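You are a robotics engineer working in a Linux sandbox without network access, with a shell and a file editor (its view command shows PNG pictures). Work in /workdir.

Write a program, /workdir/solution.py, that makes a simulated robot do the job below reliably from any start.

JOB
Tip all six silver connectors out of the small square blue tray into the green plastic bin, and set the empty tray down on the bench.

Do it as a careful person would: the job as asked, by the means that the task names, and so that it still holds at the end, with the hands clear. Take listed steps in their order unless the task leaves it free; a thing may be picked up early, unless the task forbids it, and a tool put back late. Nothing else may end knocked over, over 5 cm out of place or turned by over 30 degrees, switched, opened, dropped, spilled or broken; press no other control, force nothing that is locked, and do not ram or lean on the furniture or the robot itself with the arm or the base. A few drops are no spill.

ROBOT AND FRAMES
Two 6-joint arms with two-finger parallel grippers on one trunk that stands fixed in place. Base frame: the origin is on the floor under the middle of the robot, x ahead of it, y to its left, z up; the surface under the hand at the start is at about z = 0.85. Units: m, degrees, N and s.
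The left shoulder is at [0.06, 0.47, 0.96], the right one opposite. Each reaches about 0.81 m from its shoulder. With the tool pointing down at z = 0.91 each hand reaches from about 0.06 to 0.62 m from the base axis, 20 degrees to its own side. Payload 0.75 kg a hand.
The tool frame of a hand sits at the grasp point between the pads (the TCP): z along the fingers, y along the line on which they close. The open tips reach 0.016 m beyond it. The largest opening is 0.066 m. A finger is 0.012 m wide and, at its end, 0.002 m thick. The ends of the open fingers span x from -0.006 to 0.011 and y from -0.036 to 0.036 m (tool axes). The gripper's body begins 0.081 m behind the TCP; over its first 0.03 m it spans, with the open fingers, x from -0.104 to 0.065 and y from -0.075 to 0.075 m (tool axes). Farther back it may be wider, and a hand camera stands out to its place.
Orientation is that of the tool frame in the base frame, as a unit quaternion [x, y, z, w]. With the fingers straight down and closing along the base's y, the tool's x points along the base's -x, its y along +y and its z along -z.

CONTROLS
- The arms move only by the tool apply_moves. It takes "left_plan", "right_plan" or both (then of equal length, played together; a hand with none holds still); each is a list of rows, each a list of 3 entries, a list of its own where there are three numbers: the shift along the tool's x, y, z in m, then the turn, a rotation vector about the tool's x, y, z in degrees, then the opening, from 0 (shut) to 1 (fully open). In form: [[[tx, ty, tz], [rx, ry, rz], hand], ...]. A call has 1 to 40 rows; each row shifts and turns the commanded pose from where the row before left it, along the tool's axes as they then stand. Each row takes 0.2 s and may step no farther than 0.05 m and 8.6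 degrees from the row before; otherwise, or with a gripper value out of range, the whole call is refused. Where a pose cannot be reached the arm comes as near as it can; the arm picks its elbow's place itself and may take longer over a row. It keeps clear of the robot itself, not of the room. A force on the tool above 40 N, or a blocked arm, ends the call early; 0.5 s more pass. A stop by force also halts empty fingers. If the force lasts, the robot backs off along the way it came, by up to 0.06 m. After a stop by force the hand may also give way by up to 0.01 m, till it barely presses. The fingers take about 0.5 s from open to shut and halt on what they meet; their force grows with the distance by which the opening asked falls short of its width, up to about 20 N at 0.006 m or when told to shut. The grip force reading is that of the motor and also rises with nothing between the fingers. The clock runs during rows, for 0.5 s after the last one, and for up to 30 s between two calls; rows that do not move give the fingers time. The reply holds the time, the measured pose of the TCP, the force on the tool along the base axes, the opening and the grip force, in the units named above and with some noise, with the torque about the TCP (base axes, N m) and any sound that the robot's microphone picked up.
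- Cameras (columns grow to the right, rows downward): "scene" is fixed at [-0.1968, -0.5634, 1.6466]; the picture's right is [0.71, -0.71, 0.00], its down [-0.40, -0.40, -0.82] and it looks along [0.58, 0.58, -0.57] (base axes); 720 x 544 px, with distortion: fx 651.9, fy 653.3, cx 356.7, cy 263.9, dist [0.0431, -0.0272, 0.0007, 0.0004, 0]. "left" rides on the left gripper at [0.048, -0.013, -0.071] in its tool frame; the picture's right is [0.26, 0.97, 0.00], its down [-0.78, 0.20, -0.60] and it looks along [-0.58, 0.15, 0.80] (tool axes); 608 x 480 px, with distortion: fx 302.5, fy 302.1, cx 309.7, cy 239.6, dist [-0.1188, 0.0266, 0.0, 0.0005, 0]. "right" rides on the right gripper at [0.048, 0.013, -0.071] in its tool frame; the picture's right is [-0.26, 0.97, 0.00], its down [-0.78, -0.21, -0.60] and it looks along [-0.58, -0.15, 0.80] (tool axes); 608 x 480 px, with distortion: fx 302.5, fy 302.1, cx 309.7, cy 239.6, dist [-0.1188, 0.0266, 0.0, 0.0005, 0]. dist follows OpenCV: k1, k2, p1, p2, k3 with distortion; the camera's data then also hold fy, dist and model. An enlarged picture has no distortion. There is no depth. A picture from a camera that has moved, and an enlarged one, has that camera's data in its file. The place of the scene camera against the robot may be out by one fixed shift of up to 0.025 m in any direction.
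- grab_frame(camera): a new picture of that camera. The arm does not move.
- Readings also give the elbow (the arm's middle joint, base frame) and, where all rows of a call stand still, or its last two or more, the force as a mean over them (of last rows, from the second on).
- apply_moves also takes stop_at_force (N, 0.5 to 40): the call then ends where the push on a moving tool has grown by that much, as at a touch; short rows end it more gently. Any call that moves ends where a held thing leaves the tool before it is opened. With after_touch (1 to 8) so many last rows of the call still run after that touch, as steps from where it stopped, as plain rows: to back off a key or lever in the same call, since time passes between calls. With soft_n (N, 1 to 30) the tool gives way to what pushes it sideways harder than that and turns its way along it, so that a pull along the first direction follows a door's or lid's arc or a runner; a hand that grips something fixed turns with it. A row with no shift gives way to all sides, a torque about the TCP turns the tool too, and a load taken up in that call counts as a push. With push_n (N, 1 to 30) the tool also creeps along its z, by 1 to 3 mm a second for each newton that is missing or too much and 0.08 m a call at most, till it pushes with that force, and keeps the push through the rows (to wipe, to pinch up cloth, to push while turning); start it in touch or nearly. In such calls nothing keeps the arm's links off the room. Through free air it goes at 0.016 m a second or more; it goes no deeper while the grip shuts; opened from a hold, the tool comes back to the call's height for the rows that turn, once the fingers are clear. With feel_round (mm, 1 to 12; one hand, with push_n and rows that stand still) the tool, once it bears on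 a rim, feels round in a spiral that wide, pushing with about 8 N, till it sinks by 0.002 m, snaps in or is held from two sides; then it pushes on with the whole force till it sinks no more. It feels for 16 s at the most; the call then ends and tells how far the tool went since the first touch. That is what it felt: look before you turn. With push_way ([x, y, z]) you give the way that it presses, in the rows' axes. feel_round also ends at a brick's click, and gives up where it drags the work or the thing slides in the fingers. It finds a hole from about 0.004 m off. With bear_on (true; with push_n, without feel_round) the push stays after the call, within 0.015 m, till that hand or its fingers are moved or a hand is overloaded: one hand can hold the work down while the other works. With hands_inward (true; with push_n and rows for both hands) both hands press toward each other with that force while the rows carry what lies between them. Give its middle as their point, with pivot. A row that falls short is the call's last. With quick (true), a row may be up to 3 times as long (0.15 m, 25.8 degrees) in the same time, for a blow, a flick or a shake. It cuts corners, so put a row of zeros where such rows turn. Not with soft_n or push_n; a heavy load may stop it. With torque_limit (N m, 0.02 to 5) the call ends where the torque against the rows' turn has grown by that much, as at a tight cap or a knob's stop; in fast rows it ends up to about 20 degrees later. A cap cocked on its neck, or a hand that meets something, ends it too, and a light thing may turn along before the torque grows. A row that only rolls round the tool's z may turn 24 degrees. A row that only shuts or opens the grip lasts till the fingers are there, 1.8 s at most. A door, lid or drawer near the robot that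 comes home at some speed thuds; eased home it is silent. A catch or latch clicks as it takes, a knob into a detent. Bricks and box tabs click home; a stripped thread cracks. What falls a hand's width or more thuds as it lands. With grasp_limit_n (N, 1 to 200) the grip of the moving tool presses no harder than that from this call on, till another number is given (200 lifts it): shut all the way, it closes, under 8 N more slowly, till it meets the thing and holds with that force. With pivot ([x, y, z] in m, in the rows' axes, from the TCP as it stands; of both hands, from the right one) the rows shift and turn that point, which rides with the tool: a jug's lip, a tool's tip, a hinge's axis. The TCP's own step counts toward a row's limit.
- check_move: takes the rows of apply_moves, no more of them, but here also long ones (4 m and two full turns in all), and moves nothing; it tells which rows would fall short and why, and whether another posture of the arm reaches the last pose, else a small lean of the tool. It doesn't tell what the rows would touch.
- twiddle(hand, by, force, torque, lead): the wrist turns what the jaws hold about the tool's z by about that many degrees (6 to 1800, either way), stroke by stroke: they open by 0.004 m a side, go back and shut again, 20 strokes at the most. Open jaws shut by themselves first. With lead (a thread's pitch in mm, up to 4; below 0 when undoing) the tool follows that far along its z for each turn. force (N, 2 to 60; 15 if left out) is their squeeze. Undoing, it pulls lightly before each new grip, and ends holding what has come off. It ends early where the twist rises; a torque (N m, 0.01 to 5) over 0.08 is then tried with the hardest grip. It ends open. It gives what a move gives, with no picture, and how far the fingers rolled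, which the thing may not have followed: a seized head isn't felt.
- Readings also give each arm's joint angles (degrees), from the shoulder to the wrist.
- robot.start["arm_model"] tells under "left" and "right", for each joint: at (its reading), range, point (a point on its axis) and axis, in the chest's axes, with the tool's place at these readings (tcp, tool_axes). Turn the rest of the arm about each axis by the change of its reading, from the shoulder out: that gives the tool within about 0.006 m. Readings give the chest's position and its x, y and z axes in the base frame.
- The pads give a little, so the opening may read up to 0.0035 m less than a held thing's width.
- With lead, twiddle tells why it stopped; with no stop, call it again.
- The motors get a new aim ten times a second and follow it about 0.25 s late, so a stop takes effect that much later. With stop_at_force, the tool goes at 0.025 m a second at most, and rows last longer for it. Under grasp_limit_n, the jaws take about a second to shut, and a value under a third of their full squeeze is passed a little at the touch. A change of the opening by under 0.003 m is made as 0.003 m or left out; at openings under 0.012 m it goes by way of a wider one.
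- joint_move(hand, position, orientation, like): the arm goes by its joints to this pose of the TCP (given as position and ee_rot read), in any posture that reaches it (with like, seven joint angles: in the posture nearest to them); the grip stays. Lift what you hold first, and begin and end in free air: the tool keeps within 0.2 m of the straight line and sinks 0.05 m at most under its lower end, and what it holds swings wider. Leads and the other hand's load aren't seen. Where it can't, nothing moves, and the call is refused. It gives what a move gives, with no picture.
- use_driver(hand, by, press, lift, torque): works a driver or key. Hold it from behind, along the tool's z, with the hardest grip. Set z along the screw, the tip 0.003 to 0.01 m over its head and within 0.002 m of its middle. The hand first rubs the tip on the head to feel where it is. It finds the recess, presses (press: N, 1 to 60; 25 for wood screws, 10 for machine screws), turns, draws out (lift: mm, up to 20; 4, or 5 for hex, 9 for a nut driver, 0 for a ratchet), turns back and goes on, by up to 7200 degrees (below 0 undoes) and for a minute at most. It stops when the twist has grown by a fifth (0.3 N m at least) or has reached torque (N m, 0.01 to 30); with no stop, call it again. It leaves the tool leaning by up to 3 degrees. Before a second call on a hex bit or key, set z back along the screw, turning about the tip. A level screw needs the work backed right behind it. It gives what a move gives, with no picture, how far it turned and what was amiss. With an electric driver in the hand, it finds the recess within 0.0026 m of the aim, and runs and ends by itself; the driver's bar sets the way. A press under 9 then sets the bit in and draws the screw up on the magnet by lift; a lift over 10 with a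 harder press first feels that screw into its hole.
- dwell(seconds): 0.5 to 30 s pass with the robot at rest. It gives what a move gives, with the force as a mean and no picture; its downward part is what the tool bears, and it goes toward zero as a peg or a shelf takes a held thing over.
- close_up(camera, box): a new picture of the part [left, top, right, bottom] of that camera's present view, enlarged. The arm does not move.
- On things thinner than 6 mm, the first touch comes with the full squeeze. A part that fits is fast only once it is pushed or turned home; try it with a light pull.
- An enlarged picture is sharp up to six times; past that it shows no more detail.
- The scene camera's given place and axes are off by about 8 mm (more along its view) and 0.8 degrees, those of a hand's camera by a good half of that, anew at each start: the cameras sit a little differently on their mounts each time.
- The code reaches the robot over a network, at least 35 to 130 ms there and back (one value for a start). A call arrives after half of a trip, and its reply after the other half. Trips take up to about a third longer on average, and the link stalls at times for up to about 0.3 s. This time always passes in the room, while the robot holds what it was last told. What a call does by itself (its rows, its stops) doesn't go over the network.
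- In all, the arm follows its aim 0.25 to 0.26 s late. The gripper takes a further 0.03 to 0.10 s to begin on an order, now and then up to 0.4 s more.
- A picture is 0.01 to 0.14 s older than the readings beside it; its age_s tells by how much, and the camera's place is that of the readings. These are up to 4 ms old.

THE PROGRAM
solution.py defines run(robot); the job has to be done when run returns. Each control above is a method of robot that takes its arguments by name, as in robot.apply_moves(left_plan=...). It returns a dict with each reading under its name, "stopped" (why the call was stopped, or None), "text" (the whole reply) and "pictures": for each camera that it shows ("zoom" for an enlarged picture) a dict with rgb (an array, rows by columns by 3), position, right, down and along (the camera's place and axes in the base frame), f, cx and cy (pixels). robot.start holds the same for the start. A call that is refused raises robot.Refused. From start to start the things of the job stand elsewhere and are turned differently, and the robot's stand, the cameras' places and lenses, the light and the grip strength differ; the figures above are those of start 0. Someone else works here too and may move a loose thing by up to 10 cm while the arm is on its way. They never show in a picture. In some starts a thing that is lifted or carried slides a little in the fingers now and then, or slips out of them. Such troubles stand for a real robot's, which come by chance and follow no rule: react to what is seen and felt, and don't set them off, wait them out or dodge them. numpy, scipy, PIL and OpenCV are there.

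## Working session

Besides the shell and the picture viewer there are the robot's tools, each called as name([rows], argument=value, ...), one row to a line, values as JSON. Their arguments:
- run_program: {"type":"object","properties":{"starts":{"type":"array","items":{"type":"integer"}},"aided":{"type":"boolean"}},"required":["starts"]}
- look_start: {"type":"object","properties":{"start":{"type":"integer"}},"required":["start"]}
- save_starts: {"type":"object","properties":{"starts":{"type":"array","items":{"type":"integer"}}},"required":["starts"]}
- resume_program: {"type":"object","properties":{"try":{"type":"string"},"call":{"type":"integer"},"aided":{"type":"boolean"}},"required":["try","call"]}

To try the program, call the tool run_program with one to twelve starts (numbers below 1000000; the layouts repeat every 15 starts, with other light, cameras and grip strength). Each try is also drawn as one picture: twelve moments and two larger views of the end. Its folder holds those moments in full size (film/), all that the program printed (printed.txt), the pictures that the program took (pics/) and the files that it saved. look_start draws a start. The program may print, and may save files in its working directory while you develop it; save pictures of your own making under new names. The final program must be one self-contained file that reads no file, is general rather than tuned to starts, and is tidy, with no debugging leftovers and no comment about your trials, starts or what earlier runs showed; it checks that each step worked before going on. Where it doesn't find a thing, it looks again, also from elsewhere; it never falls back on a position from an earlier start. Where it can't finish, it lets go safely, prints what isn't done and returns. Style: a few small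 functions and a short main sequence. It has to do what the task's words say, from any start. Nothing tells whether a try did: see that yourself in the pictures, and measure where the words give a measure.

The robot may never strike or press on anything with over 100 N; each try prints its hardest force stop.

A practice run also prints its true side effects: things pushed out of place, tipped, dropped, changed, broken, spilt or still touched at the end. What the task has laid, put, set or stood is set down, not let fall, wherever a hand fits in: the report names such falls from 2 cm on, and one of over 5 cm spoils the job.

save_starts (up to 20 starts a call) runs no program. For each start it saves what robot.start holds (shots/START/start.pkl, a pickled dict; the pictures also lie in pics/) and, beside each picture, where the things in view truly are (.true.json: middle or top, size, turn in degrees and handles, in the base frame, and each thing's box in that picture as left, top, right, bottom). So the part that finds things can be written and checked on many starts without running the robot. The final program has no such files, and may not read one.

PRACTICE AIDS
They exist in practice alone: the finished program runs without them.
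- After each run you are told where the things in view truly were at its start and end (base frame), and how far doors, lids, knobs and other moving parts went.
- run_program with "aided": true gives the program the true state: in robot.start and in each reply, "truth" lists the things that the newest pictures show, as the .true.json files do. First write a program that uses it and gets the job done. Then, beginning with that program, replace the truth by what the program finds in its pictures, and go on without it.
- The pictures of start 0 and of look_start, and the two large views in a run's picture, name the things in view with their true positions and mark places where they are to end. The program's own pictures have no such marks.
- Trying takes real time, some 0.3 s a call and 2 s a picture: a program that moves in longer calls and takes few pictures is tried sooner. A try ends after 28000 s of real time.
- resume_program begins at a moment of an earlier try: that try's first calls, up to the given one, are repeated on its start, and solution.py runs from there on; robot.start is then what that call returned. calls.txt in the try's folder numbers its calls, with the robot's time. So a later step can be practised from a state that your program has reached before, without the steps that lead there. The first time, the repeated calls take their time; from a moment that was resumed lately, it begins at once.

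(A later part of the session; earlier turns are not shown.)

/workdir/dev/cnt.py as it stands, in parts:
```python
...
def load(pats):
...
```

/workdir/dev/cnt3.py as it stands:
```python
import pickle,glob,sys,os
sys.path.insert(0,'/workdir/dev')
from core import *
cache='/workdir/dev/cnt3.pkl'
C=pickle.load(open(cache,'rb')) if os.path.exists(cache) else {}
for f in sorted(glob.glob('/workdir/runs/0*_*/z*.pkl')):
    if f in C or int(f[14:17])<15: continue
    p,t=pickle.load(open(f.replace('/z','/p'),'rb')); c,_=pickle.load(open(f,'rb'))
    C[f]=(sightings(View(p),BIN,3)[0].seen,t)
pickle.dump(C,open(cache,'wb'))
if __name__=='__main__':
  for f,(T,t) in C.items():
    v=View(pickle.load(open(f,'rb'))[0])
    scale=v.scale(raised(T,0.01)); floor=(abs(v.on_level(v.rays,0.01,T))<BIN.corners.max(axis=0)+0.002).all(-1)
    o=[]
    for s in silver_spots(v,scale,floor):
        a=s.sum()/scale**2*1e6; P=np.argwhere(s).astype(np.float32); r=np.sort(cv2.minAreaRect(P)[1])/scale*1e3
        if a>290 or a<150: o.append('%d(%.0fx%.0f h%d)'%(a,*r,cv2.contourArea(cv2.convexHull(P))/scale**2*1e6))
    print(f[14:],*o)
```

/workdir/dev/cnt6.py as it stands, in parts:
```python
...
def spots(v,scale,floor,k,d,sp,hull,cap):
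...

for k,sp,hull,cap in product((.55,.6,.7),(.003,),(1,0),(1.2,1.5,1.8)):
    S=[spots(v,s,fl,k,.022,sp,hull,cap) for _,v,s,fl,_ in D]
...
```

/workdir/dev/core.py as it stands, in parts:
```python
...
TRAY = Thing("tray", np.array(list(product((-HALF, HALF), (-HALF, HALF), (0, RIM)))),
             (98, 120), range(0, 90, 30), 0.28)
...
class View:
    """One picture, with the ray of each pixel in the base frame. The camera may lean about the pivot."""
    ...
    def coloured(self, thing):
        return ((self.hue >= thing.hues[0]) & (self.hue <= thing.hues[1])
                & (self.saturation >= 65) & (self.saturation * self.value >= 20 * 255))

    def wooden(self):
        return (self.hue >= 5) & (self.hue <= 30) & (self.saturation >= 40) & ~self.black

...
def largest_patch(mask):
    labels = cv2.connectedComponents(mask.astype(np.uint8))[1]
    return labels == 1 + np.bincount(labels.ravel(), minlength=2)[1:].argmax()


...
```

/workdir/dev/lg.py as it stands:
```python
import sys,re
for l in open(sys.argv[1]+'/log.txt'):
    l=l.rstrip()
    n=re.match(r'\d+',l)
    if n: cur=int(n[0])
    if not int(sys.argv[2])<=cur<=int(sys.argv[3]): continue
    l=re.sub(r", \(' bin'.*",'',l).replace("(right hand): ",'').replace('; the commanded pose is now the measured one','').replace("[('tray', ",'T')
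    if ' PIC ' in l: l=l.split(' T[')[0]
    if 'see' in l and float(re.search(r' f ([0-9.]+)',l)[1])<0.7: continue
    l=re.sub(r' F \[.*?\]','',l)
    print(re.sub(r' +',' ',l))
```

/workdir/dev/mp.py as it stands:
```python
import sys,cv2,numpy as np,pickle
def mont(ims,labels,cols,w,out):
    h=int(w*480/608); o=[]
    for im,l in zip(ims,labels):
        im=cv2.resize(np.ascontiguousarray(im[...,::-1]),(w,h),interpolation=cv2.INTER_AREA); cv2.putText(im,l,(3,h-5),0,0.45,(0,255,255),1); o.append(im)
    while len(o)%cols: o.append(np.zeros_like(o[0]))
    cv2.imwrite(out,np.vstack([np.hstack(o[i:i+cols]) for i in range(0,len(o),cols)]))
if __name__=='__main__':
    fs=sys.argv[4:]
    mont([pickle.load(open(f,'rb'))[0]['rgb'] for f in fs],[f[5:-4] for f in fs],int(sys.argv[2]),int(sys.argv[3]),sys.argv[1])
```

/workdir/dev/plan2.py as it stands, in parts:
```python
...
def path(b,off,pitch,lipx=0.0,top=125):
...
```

run_program(starts=[71,72,74], aided=true)

```text
start 71: the program ran to its end; ended at 113 s after 82 calls; force stops 0; side effects: none; picture: runs/022_start71/film.png
truly, at the start (base frame, m): screws tray middle [0.4, -0.15, 0.858], turned -180.0 degrees; returns bin middle [0.395, 0.073, 0.905], turned 88.0 degrees; camera connector middle [0.425, -0.128, 0.867], turned -180.0 degrees; camera connector middle [0.4, -0.128, 0.867], turned -180.0 degrees; camera connector middle [0.375, -0.128, 0.867], turned -180.0 degrees; camera connector middle [0.425, -0.172, 0.867], turned -180.0 degrees; camera connector middle [0.4, -0.172, 0.867], turned -180.0 degrees; camera connector middle [0.375, -0.172, 0.867], turned -180.0 degrees; charger box middle [0.565, 0.395, 0.91], turned -86.0 degrees; solid state drive box middle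 [0.557, -0.455, 0.861], turned 0.0 degrees; mouse box middle [0.57, 0.545, 0.875], turned 0.0 degrees; hub box middle [0.565, -0.615, 0.865], turned -90.0 degrees; battery box middle [0.565, 0.285, 0.877], turned -96.0 degrees; scan station power switch middle [0.643, -0.465, 0.892], turned to 50.0 degrees (shut 0.0, open 50.0)
truly, at the end (base frame, m): screws tray middle [0.352, -0.087, 0.858], turned -177.0 degrees; returns bin middle [0.395, 0.073, 0.905], turned 88.0 degrees; camera connector middle [0.382, 0.141, 0.86], turned 48.0 degrees; camera connector middle [0.399, 0.079, 0.86], turned 147.0 degrees; camera connector middle [0.462, 0.017, 0.86], turned 168.0 degrees; camera connector middle [0.468, 0.134, 0.86], turned -167.0 degrees; camera connector middle [0.352, 0.081, 0.867], turned -171.0 degrees; camera connector middle [0.335, 0.133, 0.86], turned 123.0 degrees; charger box middle [0.565, 0.395, 0.91], turned -86.0 degrees; solid state drive box middle [0.557, -0.455, 0.861], turned 0.0 degrees; mouse box middle [0.57, 0.545, 0.875], turned 0.0 degrees; hub box middle [0.565, -0.615, 0.865], turned -90.0 degrees; battery box middle [0.565, 0.285, 0.877], turned -96.0 degrees; scan station power switch middle [0.643, -0.465, 0.892], turned to 50.0 degrees (shut 0.0, open 50.0)
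truly, parts that move: scan station power switch turns from 0 (shut) to 50 (open) degrees: 50 at the start, 50 to 50 on the way, 50 at the end; parcel scale power switch turns from 0 (shut) to 50 (open) degrees: 50 at the start, 50 to 50 on the way, 50 at the end; order carton first long flap turns from 0 (shut) to 105 (open) degrees: 100.6 at the start, 100.6 to 100.6 on the way, 100.6 at the end; order carton second end flap turns from 0 (shut) to 105 (open) degrees: 109.5 at the start, 109.5 to 109.5 on the way, 109.5 at the end; parcel scale tare key slides from 0 (shut) to 4 (open) mm: -0 at the start, -0 to -0 on the way, -0 at the end; order carton first end flap turns from 0 (shut) to 105 (open) degrees: 109.6 at the start, 109.6 to 109.6 on the way, 109.6 at the end
Trying again: staged drop
Trying again: the fingers did not get the tray's wall
Trying again: stopped in row 6 (right hand): the held thing left the tool; the commanded pose is now the measured one
Done

start 72: the program ran to its end; ended at 117 s after 85 calls; force stops 0; side effects: none; picture: runs/022_start72/film.png
truly, at the start (base frame, m): screws tray middle [0.35, -0.1, 0.858], turned -180.0 degrees; returns bin middle [0.289, 0.197, 0.905], turned 12.0 degrees; camera connector middle [0.375, -0.078, 0.867], turned -180.0 degrees; camera connector middle [0.35, -0.078, 0.867], turned -180.0 degrees; camera connector middle [0.325, -0.078, 0.867], turned -180.0 degrees; camera connector middle [0.375, -0.122, 0.867], turned -180.0 degrees; camera connector middle [0.35, -0.122, 0.867], turned -180.0 degrees; camera connector middle [0.325, -0.122, 0.867], turned -180.0 degrees; solid state drive box middle [0.507, -0.405, 0.861], turned 0.0 degrees; hub box middle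 [0.515, -0.565, 0.865], turned -90.0 degrees; scan station power switch middle [0.593, -0.415, 0.892], turned to 50.0 degrees (shut 0.0, open 50.0); memory stick box middle [0.508, 0.225, 0.858], turned 0.0 degrees; battery box middle [0.515, 0.335, 0.877], turned -96.0 degrees; adapter box middle [0.515, 0.025, 0.899], turned 0.0 degrees; stock terminal 0 key middle [0.631, -0.559, 0.883], slid to -0.0 (shut 0.0, open 0.004); stock terminal 1 key middle [0.655, -0.53, 0.892], slid to -0.0 (shut 0.0, open 0.004)
truly, at the end (base frame, m): screws tray middle [0.346, -0.036, 0.858], turned -178.0 degrees; returns bin middle [0.289, 0.197, 0.905], turned 12.0 degrees; camera connector middle [0.344, 0.239, 0.86], turned -96.0 degrees; camera connector middle [0.335, 0.178, 0.86], turned -106.0 degrees; camera connector middle [0.295, 0.109, 0.86], turned 135.0 degrees; camera connector middle [0.33, 0.199, 0.86], turned 102.0 degrees; camera connector middle [0.225, 0.171, 0.86], turned -158.0 degrees; camera connector middle [0.324, 0.149, 0.867], turned 6.0 degrees; solid state drive box middle [0.507, -0.405, 0.861], turned 0.0 degrees; hub box middle [0.515, -0.565, 0.865], turned -90.0 degrees; scan station power switch middle [0.593, -0.415, 0.892], turned to 50.0 degrees (shut 0.0, open 50.0); memory stick box middle [0.508, 0.225, 0.858], turned 0.0 degrees; battery box middle [0.515, 0.335, 0.877], turned -96.0 degrees; stock terminal 0 key middle [0.631, -0.559, 0.883], slid to -0.0 (shut 0.0, open 0.004); adapter box middle [0.515, 0.025, 0.899], turned 0.0 degrees; stock terminal 1 key middle [0.655, -0.53, 0.892], slid to -0.0 (shut 0.0, open 0.004)
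truly, parts that move: scan station power switch turns from 0 (shut) to 50 (open) degrees: 50 at the start, 50 to 50 on the way, 50 at the end; stock terminal 0 key slides from 0 (shut) to 4 (open) mm: -0 at the start, -0 to -0 on the way, -0 at the end; stock terminal 1 key slides from 0 (shut) to 4 (open) mm: -0 at the start, -0 to -0 on the way, -0 at the end; order carton first long flap turns from 0 (shut) to 105 (open) degrees: 100.6 at the start, 100.6 to 100.6 on the way, 100.6 at the end; order carton second end flap turns from 0 (shut) to 105 (open) degrees: 109.5 at the start, 109.5 to 109.5 on the way, 109.5 at the end; parcel scale power switch turns from 0 (shut) to 50 (open) degrees: 50 at the start, 50 to 50 on the way, 50 at the end; parcel scale tare key slides from 0 (shut) to 4 (open) mm: -0 at the start, -0 to -0 on the way, -0 at the end; order carton first end flap turns from 0 (shut) to 105 (open) degrees: 109.6 at the start, 109.6 to 109.6 on the way, 109.6 at the end
Trying again: staged drop
Not done: 1 of the 6 connectors are not seen in the bin

start 74: the program ran to its end; ended at 81 s after 55 calls; force stops 0; side effects: screw tray is still touched; picture: runs/022_start74/film.png
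truly, at the start (base frame, m): screws tray middle [0.45, -0.1, 0.858], turned -180.0 degrees; returns bin middle [0.429, 0.093, 0.905], turned 114.0 degrees; camera connector middle [0.475, -0.078, 0.867], turned -180.0 degrees; camera connector middle [0.45, -0.078, 0.867], turned -180.0 degrees; camera connector middle [0.425, -0.078, 0.867], turned -180.0 degrees; camera connector middle [0.475, -0.122, 0.867], turned -180.0 degrees; camera connector middle [0.45, -0.122, 0.867], turned -180.0 degrees; camera connector middle [0.425, -0.122, 0.867], turned -180.0 degrees; charger box middle [0.615, 0.445, 0.91], turned -86.0 degrees; solid state drive box middle [0.607, -0.405, 0.861], turned 0.0 degrees; hub box middle [0.615, -0.565, 0.865], turned -90.0 degrees; battery box middle [0.615, 0.335, 0.877], turned -96.0 degrees; mouse box middle [0.62, 0.595, 0.875], turned 0.0 degrees
truly, at the end (base frame, m): screws tray middle [0.24, -0.035, 0.85], turned -70.0 degrees; returns bin middle [0.429, 0.093, 0.905], turned 114.0 degrees; camera connector middle [0.501, 0.077, 0.86], turned -85.0 degrees; camera connector middle [0.416, 0.122, 0.86], turned -3.0 degrees; camera connector middle [0.338, 0.127, 0.86], turned 99.0 degrees; camera connector middle [0.481, 0.096, 0.86], turned 128.0 degrees; camera connector middle [0.341, 0.104, 0.86], turned 86.0 degrees; camera connector middle [0.404, 0.069, 0.86], turned 154.0 degrees; charger box middle [0.615, 0.445, 0.91], turned -86.0 degrees; solid state drive box middle [0.607, -0.405, 0.861], turned 0.0 degrees; battery box middle [0.615, 0.335, 0.877], turned -96.0 degrees; hub box middle [0.615, -0.565, 0.865], turned -90.0 degrees; mouse box middle [0.62, 0.595, 0.875], turned 0.0 degrees
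truly, parts that move: order carton first long flap turns from 0 (shut) to 105 (open) degrees: 100.6 at the start, 100.6 to 100.6 on the way, 100.6 at the end; scan station power switch turns from 0 (shut) to 50 (open) degrees: 50 at the start, 50 to 50 on the way, 50 at the end; order carton second end flap turns from 0 (shut) to 105 (open) degrees: 109.5 at the start, 109.5 to 109.5 on the way, 109.5 at the end; parcel scale power switch turns from 0 (shut) to 50 (open) degrees: 50 at the start, 50 to 50 on the way, 50 at the end; order carton first end flap turns from 0 (shut) to 105 (open) degrees: 109.6 at the start, 109.6 to 109.6 on the way, 109.6 at the end; parcel scale tare key slides from 0 (shut) to 4 (open) mm: -0 at the start, -0 to -0 on the way, -0 at the end
Trying again: staged drop
Done
```

```bash
cd /workdir; python dev/lg.py runs/022_start74 24 60 | cut -c1-190; python dev/lg.py runs/022_start72 44 54 | cut -c1-190;  python dev/lg.py runs/022_start71 26 62 | cut -c1-170 | grep -v PIC
```

```text
24 32.0 r tip_out 38 [0.372, 0.1112, 1.1095] trail [ 1 0 -10] o 0.0019 thud, thud, thud, thud T[0.41, 0.095, 1.07], -112.0, 119)
25 33.1 r grip 3 [0.3715, 0.1117, 1.11] trail [ 0 1 -9] o 0.0019 T[0.41, 0.095, 1.071], -111.0, 119)
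26 38.7 r tip_out 25 [0.4898, 0.0079, 1.0406] trail [ 3 6 -26] o 0.0019 T[0.46, 0.048, 1.024], -147.0, 3)
27 40.6 r set_down 7 [0.4516, -0.1033, 1.0277] trail [ 3 3 -17] o 0.0019 T[0.45, -0.054, 1.012], -179.0, 2)
28 41.8 r grip 3 [0.4514, -0.1041, 1.0289] trail [ 2 3 -16] o 0.0061 T[0.246, -0.061, 0.879], -9.0, 94)
STAGED [([0.246, -0.061, 0.879], 94)]
29 43.1 r grip 3 [0.451, -0.1049, 1.0287] trail [ 2 2 -16] o 0.0179 T[0.236, -0.041, 0.85], -69.0, 7)
30 45.8 r find 10 [0.3895, -0.126, 1.0374] trail [-1 -1 -3] o 0.0661 T[0.236, -0.042, 0.85], -69.0, 7)
31 PIC right find
 see tray [ 0.2245 -0.0387 0.8497] yaw 20.8 lean [-0. -4.4] e 1.00 f 0.98 tip [ 113.7 -143.6 172.3]
32 48.0 r find 7 [0.1932, -0.0598, 1.0375] trail [ 2 -1 -10] o 0.0661 T[0.236, -0.042, 0.85], -69.0, 7)
33 PIC right find
 see tray [ 0.2238 -0.034 0.8442] yaw 21.0 lean [-2. -4.] e 1.00 f 0.98 tip [-46.8 -21.9 179.5]
34 50.9 r pinch 11 [0.1326, -0.1304, 0.9313] trail [3 0 1] o 0.0661 T[0.236, -0.042, 0.85], -69.0, 7)
35 PIC right pinch
 see tray [ 0.2332 -0.0318 0.8461] yaw 21.4 lean [-0.8 2.9] e 0.64 f 0.98 tip [-122.2 -55.4 67.7]
 see tray [ 0.5643 -0.3747 0.8534] yaw 5.8 lean [1.2 4. ] e 0.63 f 0.76 tip [-397.1 288. 60.4]
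36 53.2 r pinch 7 [0.2021, -0.1104, 0.9069] trail [ 2 -5 -2] o 0.0182 T[0.236, -0.042, 0.85], -69.0, 7)
37 PIC right pinch
 see tray [ 0.2331 -0.0341 0.8464] yaw 21.2 lean [ 0. -0.1] e 0.68 f 0.97 tip [-49.4 -60.4 43. ]
38 54.5 r pinch 3 [0.2216, -0.0987, 0.8937] trail [ 1 -6 -3] o 0.0182 T[0.236, -0.042, 0.85], -69.0, 7)
39 PIC right pinch
 see tray [ 0.232 -0.0353 0.8468] yaw 20.6 lean [ 0.1 -0.1] e 0.66 f 0.99 tip [-25.6 -55.9 29.1]
40 55.6 r pinch 2 [0.2328, -0.0945, 0.8882] trail [ 1 -6 -2] o 0.0182 T[0.236, -0.042, 0.85], -69.0, 7)
41 PIC right pinch
 see tray [ 0.2318 -0.0351 0.8472] yaw 20.2 lean [ 0. -0.] e 0.73 f 0.99 tip [-12.9 -56.4 23.2]
42 57.5 r pinch 6 [0.2499, -0.0873, 0.8615] trail [ 1 -5 -1] o 0.0182 T[0.235, -0.043, 0.851], -67.0, 14)
43 58.9 r grip 3 [0.2502, -0.0859, 0.8622] trail [ 1 -4 -1] o 0.0023 T[0.235, -0.04, 0.85], -68.0, 11)
44 PIC left moved
 see bin [0.4324 0.101 0.8502] yaw 118.2 lean [-0.5 -0.1] e 1.00 f 0.97
45 60.2 r set_down 3 [0.2503, -0.0928, 0.8763] trail [ 0 -7 -16] o 0.0019 T[0.236, -0.047, 0.859], -69.0, 10)
46 61.4 r set_down 3 [0.2526, -0.0836, 0.8747] trail [ 2 -5 -1] o 0.0019 T[0.24, -0.037, 0.861], -70.0, 12)
47 63.6 r grip 3 [0.2525, -0.0827, 0.8747] trail [ 2 -4 -1] o 0.0179 T[0.24, -0.035, 0.85], -70.0, 8)
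48 65.1 r find 5 [0.2538, -0.084, 1.0235] trail [ 1 -1 -16] o 0.0179 T[0.24, -0.035, 0.85], -70.0, 8)
49 68.1 r find 12 [0.19, -0.0567, 1.0379] trail [ 0 -2 -4] o 0.0657 T[0.24, -0.035, 0.85], -70.0, 8)
50 PIC right find
 see tray [ 0.2255 -0.023 0.8447] yaw 19.3 lean [-0.7 -3.6] e 0.99 f 0.98 tip [-52.9 -29.1 179.5]
51 71.4 r withdraw 13 [0.3011, -0.4686, 1.1548] trail [ 0 2 -3] o 0.0657 T[0.24, -0.035, 0.85], -70.0, 8)
52 76.6 l count_missing 23 [0.4194, 0.1071, 1.153] trail [-2 -1 -1] o 0.0661 T[0.24, -0.035, 0.85], -70.0, 8)
53 PIC left count_missing
 see bin [0.4314 0.0898 0.8521] yaw 117.5 lean [-1.8 1.2] e 0.99 f 0.96
 count 7
55 80.8 l withdraw 17 [0.3051, 0.4677, 1.1558] trail [ 5 -3 -3] o 0.0661 T[0.24, -0.035, 0.85], -70.0, 8)
shifts [array([ 0.0103, 0.0002, -0.0149]), array([-0.002 , -0.0058, 0.0008])]
44 62.7 r set_down 3 [0.3473, -0.0801, 0.8897] trail [ 1 -3 -2] o 0.0021 T[0.345, -0.037, 0.876], -179.0, 3)
45 64.1 r grip 3 [0.3474, -0.0796, 0.89] trail [ 2 -3 -2] o 0.0181 T[0.346, -0.036, 0.858], -178.0, 0)
46 65.7 r find 5 [0.3481, -0.0794, 1.0213] trail [ 1 0 -19] o 0.0181 T[0.346, -0.036, 0.858], -178.0, 0)
47 68.7 r find 12 [0.3087, -0.06, 1.0375] trail [ 0 -1 -3] o 0.0657 T[0.346, -0.036, 0.858], -178.0, 0)
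48 PIC right find
 see tray [ 0.3489 -0.0407 0.8508] yaw 89.9 lean [-2. -0.8] e 1.00 f 0.99 tip [-28.2 47.3 172.4]
49 72.2 r withdraw 13 [0.3041, -0.4701, 1.152] trail [ 4 0 -7] o 0.0657 T[0.346, -0.036, 0.858], -178.0, 0)
50 77.4 l count_missing 23 [0.2755, 0.2106, 1.1586] trail [-4 3 0] o 0.0659 T[0.346, -0.036, 0.858], -178.0, 0)
51 PIC left count_missing
 see bin [0.2879 0.1932 0.8526] yaw 13.9 lean [-0.2 0.2] e 1.00 f 0.97
 count 5
53 78.8 l count_missing 2 [0.2803, 0.2069, 1.1162] trail [ 0 -2 -2] o 0.0659 T[0.346, -0.036, 0.858], -178.0, 0)
54 PIC left count_missing
 see bin [0.2881 0.1951 0.8517] yaw 13.9 lean [-0.6 0.3] e 1.00 f 0.97
 count 5
26 38.8 r tip_out 25 [0.4617, -0.0099, 1.0405] trail [ 4 3 -26] o 0.0022 T[0.437, 0.027, 1.022], -149.0, 10)
27 40.6 r set_down 6 [0.3978, -0.1379, 1.0289] trail [ 2 5 -13] o 0.0022 T[0.401, -0.094, 1.01], -180.0, 4)
28 42.3 r grip 3 [0.3968, -0.1397, 1.0292] trail [ 1 3 -13] o 0.0061 thud T[0.4, -0.096, 0.858], -180.0, 0)
STAGED [([0.4, -0.096, 0.858], 0)]
29 43.6 r grip 3 [0.3971, -0.14, 1.0296] trail [ 2 2 -12] o 0.0182 T[0.4, -0.096, 0.858], -180.0, 0)
30 46.4 r find 11 [0.356, -0.1475, 1.0394] trail [ 0 -1 -1] o 0.0659 T[0.4, -0.096, 0.858], -180.0, 0)
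 see tray [ 0.3986 -0.0859 0.8495] yaw 3.7 lean [ 2.8 -0.9] e 1.00 f 0.99 tip [-55.3 -67.7 176.4]
32 49.4 r pinch 11 [0.2821, -0.1493, 0.9388] trail [2 1 3] o 0.0659 T[0.4, -0.096, 0.858], -180.0, 0)
 see tray [ 0.388 -0.0814 0.846 ] yaw 4.1 lean [-2.3 0.5] e 1.00 f 0.99 tip [-104.1 -59.2 75.2]
34 51.4 r pinch 6 [0.3338, -0.1467, 0.9087] trail [-1 -5 -1] o 0.0184 T[0.332, -0.083, 0.858], -179.0, 0)
36 52.9 r pinch 3 [0.3595, -0.1298, 0.8926] trail [-1 -5 -1] o 0.0184 T[0.332, -0.083, 0.858], -179.0, 0)
 see tray [ 0.3862 -0.0737 0.8447] yaw 4.6 lean [-0. 0.] e 0.52 f 0.71 tip [-24.1 -53.6 30.5]
38 54.0 r pinch 2 [0.3697, -0.1315, 0.8852] trail [ 0 -5 -1] o 0.0184 T[0.332, -0.083, 0.858], -179.0, 0)
 see tray [ 0.3851 -0.0743 0.844 ] yaw 4.8 lean [-0. 0.] e 0.66 f 0.73 tip [-13.5 -55.6 23.5]
40 56.0 r pinch 6 [0.3925, -0.123, 0.8762] trail [ 3 2 18] o 0.0182 T[0.347, -0.078, 0.865], -178.0, 8)
41 57.3 r grip 3 [0.3937, -0.1225, 0.8765] trail [ 4 3 18] o 0.0 T[0.348, -0.08, 0.858], -177.0, 1)
42 58.7 r grip 3 [0.3951, -0.1239, 0.8761] trail [ 5 1 18] o 0.0178 T[0.349, -0.072, 0.858], -177.0, 0)
43 60.5 r find 6 [0.3972, -0.1241, 1.02] trail [ 2 0 -20] o 0.018 T[0.346, -0.075, 0.858], -178.0, 0)
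44 63.3 r find 11 [0.3454, -0.11, 1.0386] trail [ 1 -1 -1] o 0.0661 T[0.346, -0.075, 0.858], -178.0, 0)
 see tray [ 0.3479 -0.0678 0.8496] yaw 5.2 lean [2.3 0.2] e 0.98 f 0.97 tip [-13.4 -49.8 174.7]
46 66.2 r pinch 10 [0.2342, -0.1342, 0.9382] trail [3 1 2] o 0.0661 T[0.346, -0.075, 0.858], -178.0, 0)
 see tray [ 0.3311 -0.062 0.8489] yaw 5.6 lean [-2.2 0.4] e 1.00 f 0.99 tip [-96.9 -61.8 71.7]
48 67.9 r pinch 5 [0.2799, -0.1307, 0.9109] trail [ 0 -7 -1] o 0.0176 T[0.346, -0.075, 0.858], -178.0, 0)
 see tray [ 0.3316 -0.065 0.848 ] yaw 5.5 lean [-0.1 0. ] e 0.98 f 0.99 tip [-50.9 -60.5 45.6]
50 69.3 r pinch 3 [0.3038, -0.1236, 0.8955] trail [ 0 -7 -1] o 0.0176 T[0.346, -0.075, 0.858], -178.0, 0)
 see tray [ 0.3314 -0.0662 0.8473] yaw 5.5 lean [-0. -0.] e 0.94 f 0.99 tip [-26.3 -54.5 30.8]
52 70.4 r pinch 2 [0.3162, -0.1233, 0.8877] trail [ 0 -6 -1] o 0.0176 T[0.346, -0.075, 0.858], -178.0, 0)
 see tray [ 0.331 -0.0667 0.8471] yaw 5.4 lean [ 0. -0.] e 0.93 f 0.99 tip [-13.3 -54.4 23.4]
54 72.3 r pinch 6 [0.3373, -0.1213, 0.8671] trail [ 2 -4 6] o 0.0176 T[0.346, -0.075, 0.858], -178.0, 0)
55 73.7 r grip 3 [0.3379, -0.1202, 0.8669] trail [ 2 -3 6] o 0.0022 T[0.346, -0.073, 0.858], -178.0, 0)
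56 75.9 r carry_to_bin 10 [0.3361, -0.1224, 0.9362] trail [ -2 -2 -106] o 0.0 stopped in row 6 the held thing left the tool T[0.342, -0.08, 0.858], -177.0, 0)
57 77.2 r grip 3 [0.3359, -0.1224, 0.936] trail [0 0 0] o 0.018 T[0.342, -0.08, 0.858], -177.0, 0)
58 78.4 r find 3 [0.3348, -0.1232, 1.026] trail [ -1 -1 -14] o 0.018 T[0.342, -0.08, 0.858], -177.0, 0)
59 81.2 r find 11 [0.3039, -0.0834, 1.043] trail [-2 -1 3] o 0.0657 T[0.342, -0.08, 0.858], -177.0, 0)
 see tray [ 0.3421 -0.0677 0.8483] yaw 5.8 lean [ 1.9 -1.3] e 1.00 f 0.99 tip [-47.5 -20.8 181.3]
61 84.4 r pinch 11 [0.4114, -0.1817, 0.9411] trail [1 2 7] o 0.0657 T[0.342, -0.08, 0.858], -177.0, 0)
 see tray [ 0.3387 -0.0813 0.8464] yaw 92.8 lean [-0.6 -5.2] e 1.00 f 0.99 tip [-97.4 -66.7 76.9]
```

View /workdir/runs/022_start74/film.png

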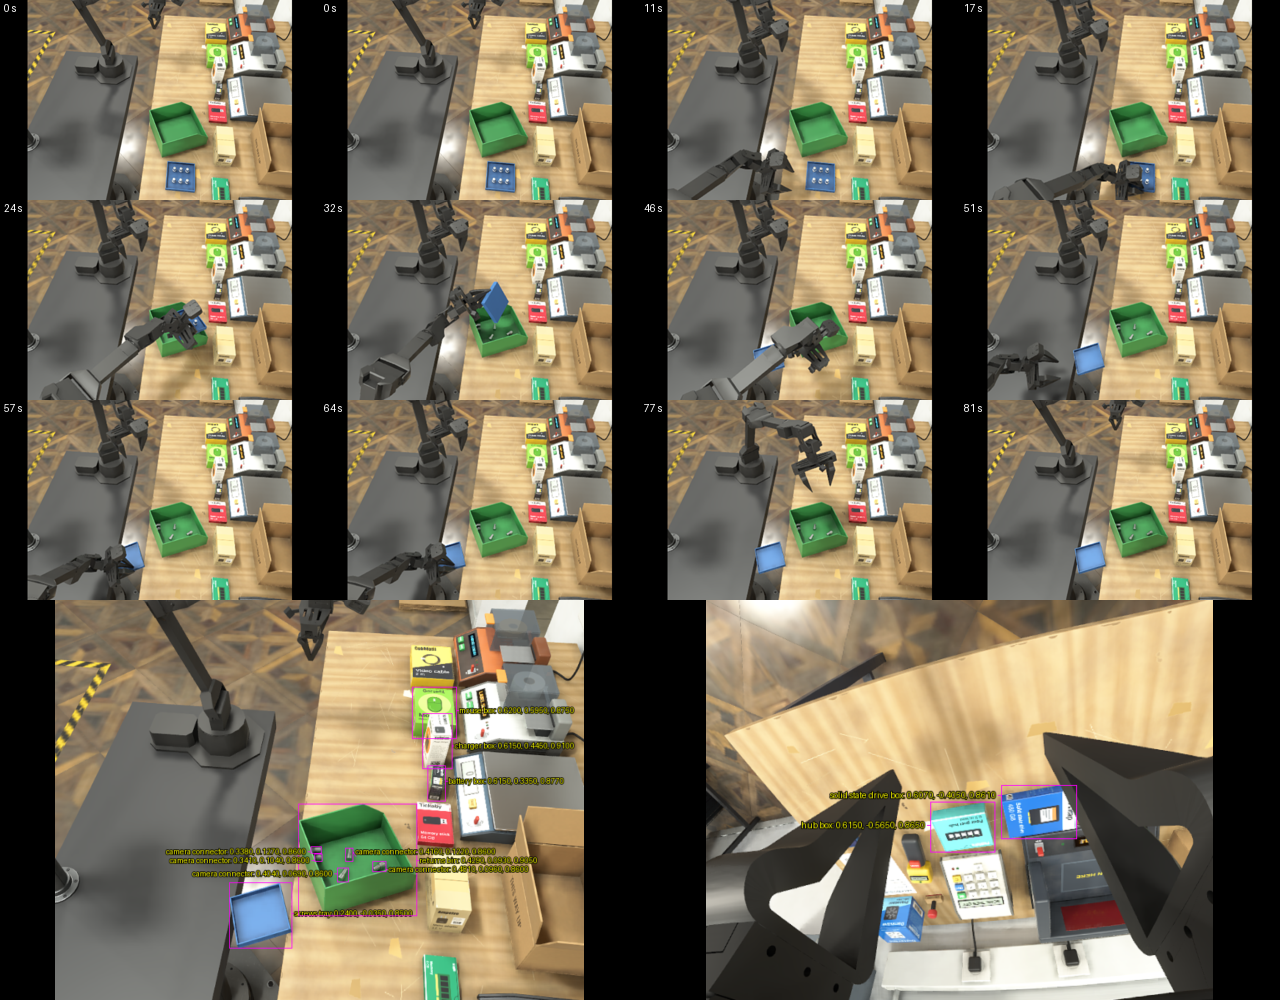

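```bash
cd /workdir; grep -A1 "^3[3579] PIC" runs/022_start71/log.txt | cut -c1-130; python dev/mp.py /tmp/m.png 3 520 runs/022_start71/p033.pkl runs/022_start71/p035.pkl runs/022_start71/p037.pkl runs/022_start71/p039.pkl runs/022_start72/z051.pkl runs/022_start72/z054.pkl
```

```text
33 PIC right pinch [('tray', [0.4, -0.096, 0.858], -180.0, 0), (' bin', [0.395, 0.073, 0.905], 88.0, 0)]
     see tray [ 0.388  -0.0814  0.846 ] yaw 4.1 lean [-2.3  0.5] e 1.00 f 0.99 tip [-104.1  -59.2   75.2]
--
35 PIC right pinch [('tray', [0.332, -0.083, 0.858], -179.0, 0), (' bin', [0.395, 0.073, 0.905], 88.0, 0)]
     see tray [ 0.3871 -0.0716  0.8455] yaw 4.6 lean [-0.  0.] e 0.68 f 0.66 tip [-52.6 -70.9  45.7]
--
37 PIC right pinch [('tray', [0.332, -0.083, 0.858], -179.0, 0), (' bin', [0.395, 0.073, 0.905], 88.0, 0)]
     see tray [ 0.3862 -0.0737  0.8447] yaw 4.6 lean [-0.  0.] e 0.52 f 0.71 tip [-24.1 -53.6  30.5]
--
39 PIC right pinch [('tray', [0.332, -0.083, 0.858], -179.0, 0), (' bin', [0.395, 0.073, 0.905], 88.0, 0)]
     see tray [ 0.3851 -0.0743  0.844 ] yaw 4.8 lean [-0.  0.] e 0.66 f 0.73 tip [-13.5 -55.6  23.5]
```

View /tmp/m.png

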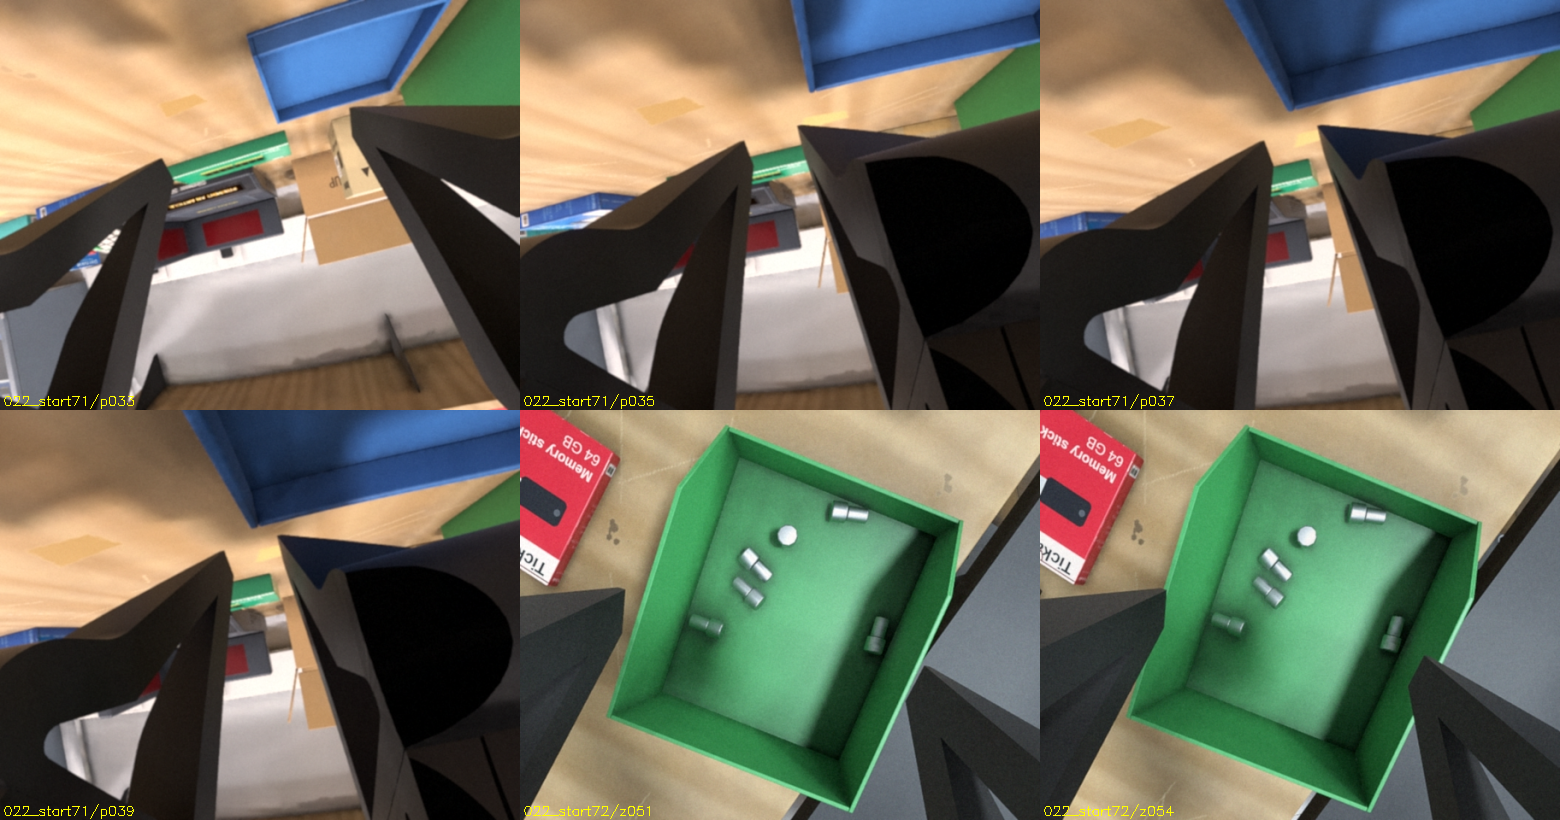

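```bash
cd /workdir; cat > /tmp/w.py <<'E'
import sys,glob,re,pickle; sys.path.insert(0,'dev')
from core import *
R=[]
for d in sorted(glob.glob('runs/01[2-9]_*')+glob.glob('runs/02*')):
    L=[l for l in open(d+'/log.txt') if 'PIC right pinch' in l]
    for l in L[3::4]+L[2::4][:1]:
        v=View(pickle.load(open(f'{d}/p{int(l.split()[0]):03d}.pkl','rb'))[0])
        m=largest_patch(v.coloured(TRAY)); h=np.zeros(m.shape,np.uint8)
        cv2.fillConvexPoly(h,cv2.convexHull(np.argwhere(m)[:,::-1].astype(np.int32)),1); h=(h>0)&(m|~v.black)
        R.append((round(float(v.wooden()[h].mean()),3),round(float(m[h].mean()),2),d[5:],l.split()[0]))
print(len(R),sorted(R)[::-1][:12])
E
python /tmp/w.py
python - <<'E'
s=open('/workdir/dev/cnt5.py').read()
s=s[:s.index('for k,sp,hull,cap in')]
s+='''
for k,d,sp in product((.55,.6,.65,.7),(.018,.022),(.003,.004,.005)):
    S=[spots(v,s,fl,k,d,sp,1,0) for _,v,s,fl,_ in D]
    o=[]
    for A,lo in product((1,1.1,1.2),(.15,.23)):
        e=[sum(int(np.ceil(x/A)) for x in s if x>lo)-d_[4] for s,d_ in zip(S,D)]
        o.append(f'{A},{lo}: -{sum(x<0 for x in e)} +{sum(x>0 for x in e)}')
    print(k,d,sp,' | '.join(o))
'''
open('/workdir/dev/cnt6.py','w').write(s)
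E
python dev/cnt6.py
```

```text
176 [(0.112, 0.71, '020_start62', '200'), (0.109, 0.71, '020_start62', '224'), (0.109, 0.71, '020_start62', '212'), (0.024, 0.84, '017_start58', '31'), (0.023, 0.88, '022_start74', '41'), (0.021, 0.81, '017_start58', '16'), (0.018, 0.82, '022_start71', '16'), (0.016, 0.83, '017_start58', '14'), (0.015, 0.83, '015_start42', '16'), (0.013, 0.89, '015_start51', '16'), (0.013, 0.84, '020_start62', '16'), (0.013, 0.82, '020_start61', '16')]
0.55 0.018 0.003 1,0.15: -2 +1 | 1,0.23: -3 +1 | 1.1,0.15: -3 +0 | 1.1,0.23: -4 +0 | 1.2,0.15: -3 +0 | 1.2,0.23: -4 +0
0.55 0.018 0.004 1,0.15: -5 +1 | 1,0.23: -5 +1 | 1.1,0.15: -5 +0 | 1.1,0.23: -5 +0 | 1.2,0.15: -5 +0 | 1.2,0.23: -5 +0
0.55 0.018 0.005 1,0.15: -6 +1 | 1,0.23: -9 +0 | 1.1,0.15: -6 +1 | 1.1,0.23: -9 +0 | 1.2,0.15: -6 +1 | 1.2,0.23: -9 +0
0.55 0.022 0.003 1,0.15: -2 +4 | 1,0.23: -2 +3 | 1.1,0.15: -2 +2 | 1.1,0.23: -3 +2 | 1.2,0.15: -2 +1 | 1.2,0.23: -3 +1
0.55 0.022 0.004 1,0.15: -4 +3 | 1,0.23: -4 +3 | 1.1,0.15: -4 +1 | 1.1,0.23: -4 +1 | 1.2,0.15: -4 +1 | 1.2,0.23: -4 +1
0.55 0.022 0.005 1,0.15: -5 +4 | 1,0.23: -9 +2 | 1.1,0.15: -5 +3 | 1.1,0.23: -9 +1 | 1.2,0.15: -5 +3 | 1.2,0.23: -9 +1
0.6 0.018 0.003 1,0.15: -2 +5 | 1,0.23: -2 +4 | 1.1,0.15: -2 +3 | 1.1,0.23: -2 +2 | 1.2,0.15: -2 +1 | 1.2,0.23: -3 +1
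0.6 0.018 0.004 1,0.15: -2 +4 | 1,0.23: -3 +3 | 1.1,0.15: -3 +2 | 1.1,0.23: -4 +1 | 1.2,0.15: -3 +1 | 1.2,0.23: -4 +0
0.6 0.018 0.005 1,0.15: -3 +4 | 1,0.23: -4 +2 | 1.1,0.15: -4 +2 | 1.1,0.23: -5 +0 | 1.2,0.15: -4 +2 | 1.2,0.23: -5 +0
0.6 0.022 0.003 1,0.15: -2 +9 | 1,0.23: -2 +7 | 1.1,0.15: -2 +6 | 1.1,0.23: -2 +4 | 1.2,0.15: -2 +3 | 1.2,0.23: -3 +2
0.6 0.022 0.004 1,0.15: -2 +7 | 1,0.23: -2 +6 | 1.1,0.15: -2 +3 | 1.1,0.23: -3 +3 | 1.2,0.15: -2 +2 | 1.2,0.23: -3 +2
0.6 0.022 0.005 1,0.15: -2 +5 | 1,0.23: -2 +4 | 1.1,0.15: -3 +3 | 1.1,0.23: -4 +3 | 1.2,0.15: -3 +1 | 1.2,0.23: -4 +1
0.65 0.018 0.003 1,0.15: -2 +6 | 1,0.23: -2 +6 | 1.1,0.15: -2 +4 | 1.1,0.23: -2 +4 | 1.2,0.15: -2 +2 | 1.2,0.23: -2 +2
0.65 0.018 0.004 1,0.15: -2 +6 | 1,0.23: -2 +5 | 1.1,0.15: -2 +4 | 1.1,0.23: -2 +3 | 1.2,0.15: -2 +1 | 1.2,0.23: -3 +1
0.65 0.018 0.005 1,0.15: -2 +6 | 1,0.23: -2 +4 | 1.1,0.15: -2 +3 | 1.1,0.23: -4 +3 | 1.2,0.15: -2 +1 | 1.2,0.23: -4 +1
0.65 0.022 0.003 1,0.15: -2 +10 | 1,0.23: -2 +10 | 1.1,0.15: -2 +6 | 1.1,0.23: -2 +6 | 1.2,0.15: -2 +5 | 1.2,0.23: -2 +5
0.65 0.022 0.004 1,0.15: -2 +10 | 1,0.23: -2 +8 | 1.1,0.15: -2 +7 | 1.1,0.23: -2 +5 | 1.2,0.15: -2 +3 | 1.2,0.23: -3 +2
0.65 0.022 0.005 1,0.15: -2 +7 | 1,0.23: -2 +5 | 1.1,0.15: -2 +5 | 1.1,0.23: -3 +4 | 1.2,0.15: -2 +2 | 1.2,0.23: -4 +2
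0.7 0.018 0.003 1,0.15: -0 +9 | 1,0.23: -0 +8 | 1.1,0.15: -0 +8 | 1.1,0.23: -0 +7 | 1.2,0.15: -0 +6 | 1.2,0.23: -0 +5
0.7 0.018 0.004 1,0.15: -0 +8 | 1,0.23: -0 +7 | 1.1,0.15: -0 +7 | 1.1,0.23: -0 +6 | 1.2,0.15: -0 +5 | 1.2,0.23: -0 +4
0.7 0.018 0.005 1,0.15: -0 +7 | 1,0.23: -0 +6 | 1.1,0.15: -0 +6 | 1.1,0.23: -0 +5 | 1.2,0.15: -0 +2 | 1.2,0.23: -1 +2
0.7 0.022 0.003 1,0.15: -0 +12 | 1,0.23: -0 +12 | 1.1,0.15: -0 +10 | 1.1,0.23: -0 +10 | 1.2,0.15: -0 +7 | 1.2,0.23: -0 +7
0.7 0.022 0.004 1,0.15: -0 +11 | 1,0.23: -0 +10 | 1.1,0.15: -0 +10 | 1.1,0.23: -0 +9 | 1.2,0.15: -0 +7 | 1.2,0.23: -0 +6
0.7 0.022 0.005 1,0.15: -0 +11 | 1,0.23: -0 +10 | 1.1,0.15: -0 +8 | 1.1,0.23: -0 +7 | 1.2,0.15: -0 +5 | 1.2,0.23: -0 +4
```

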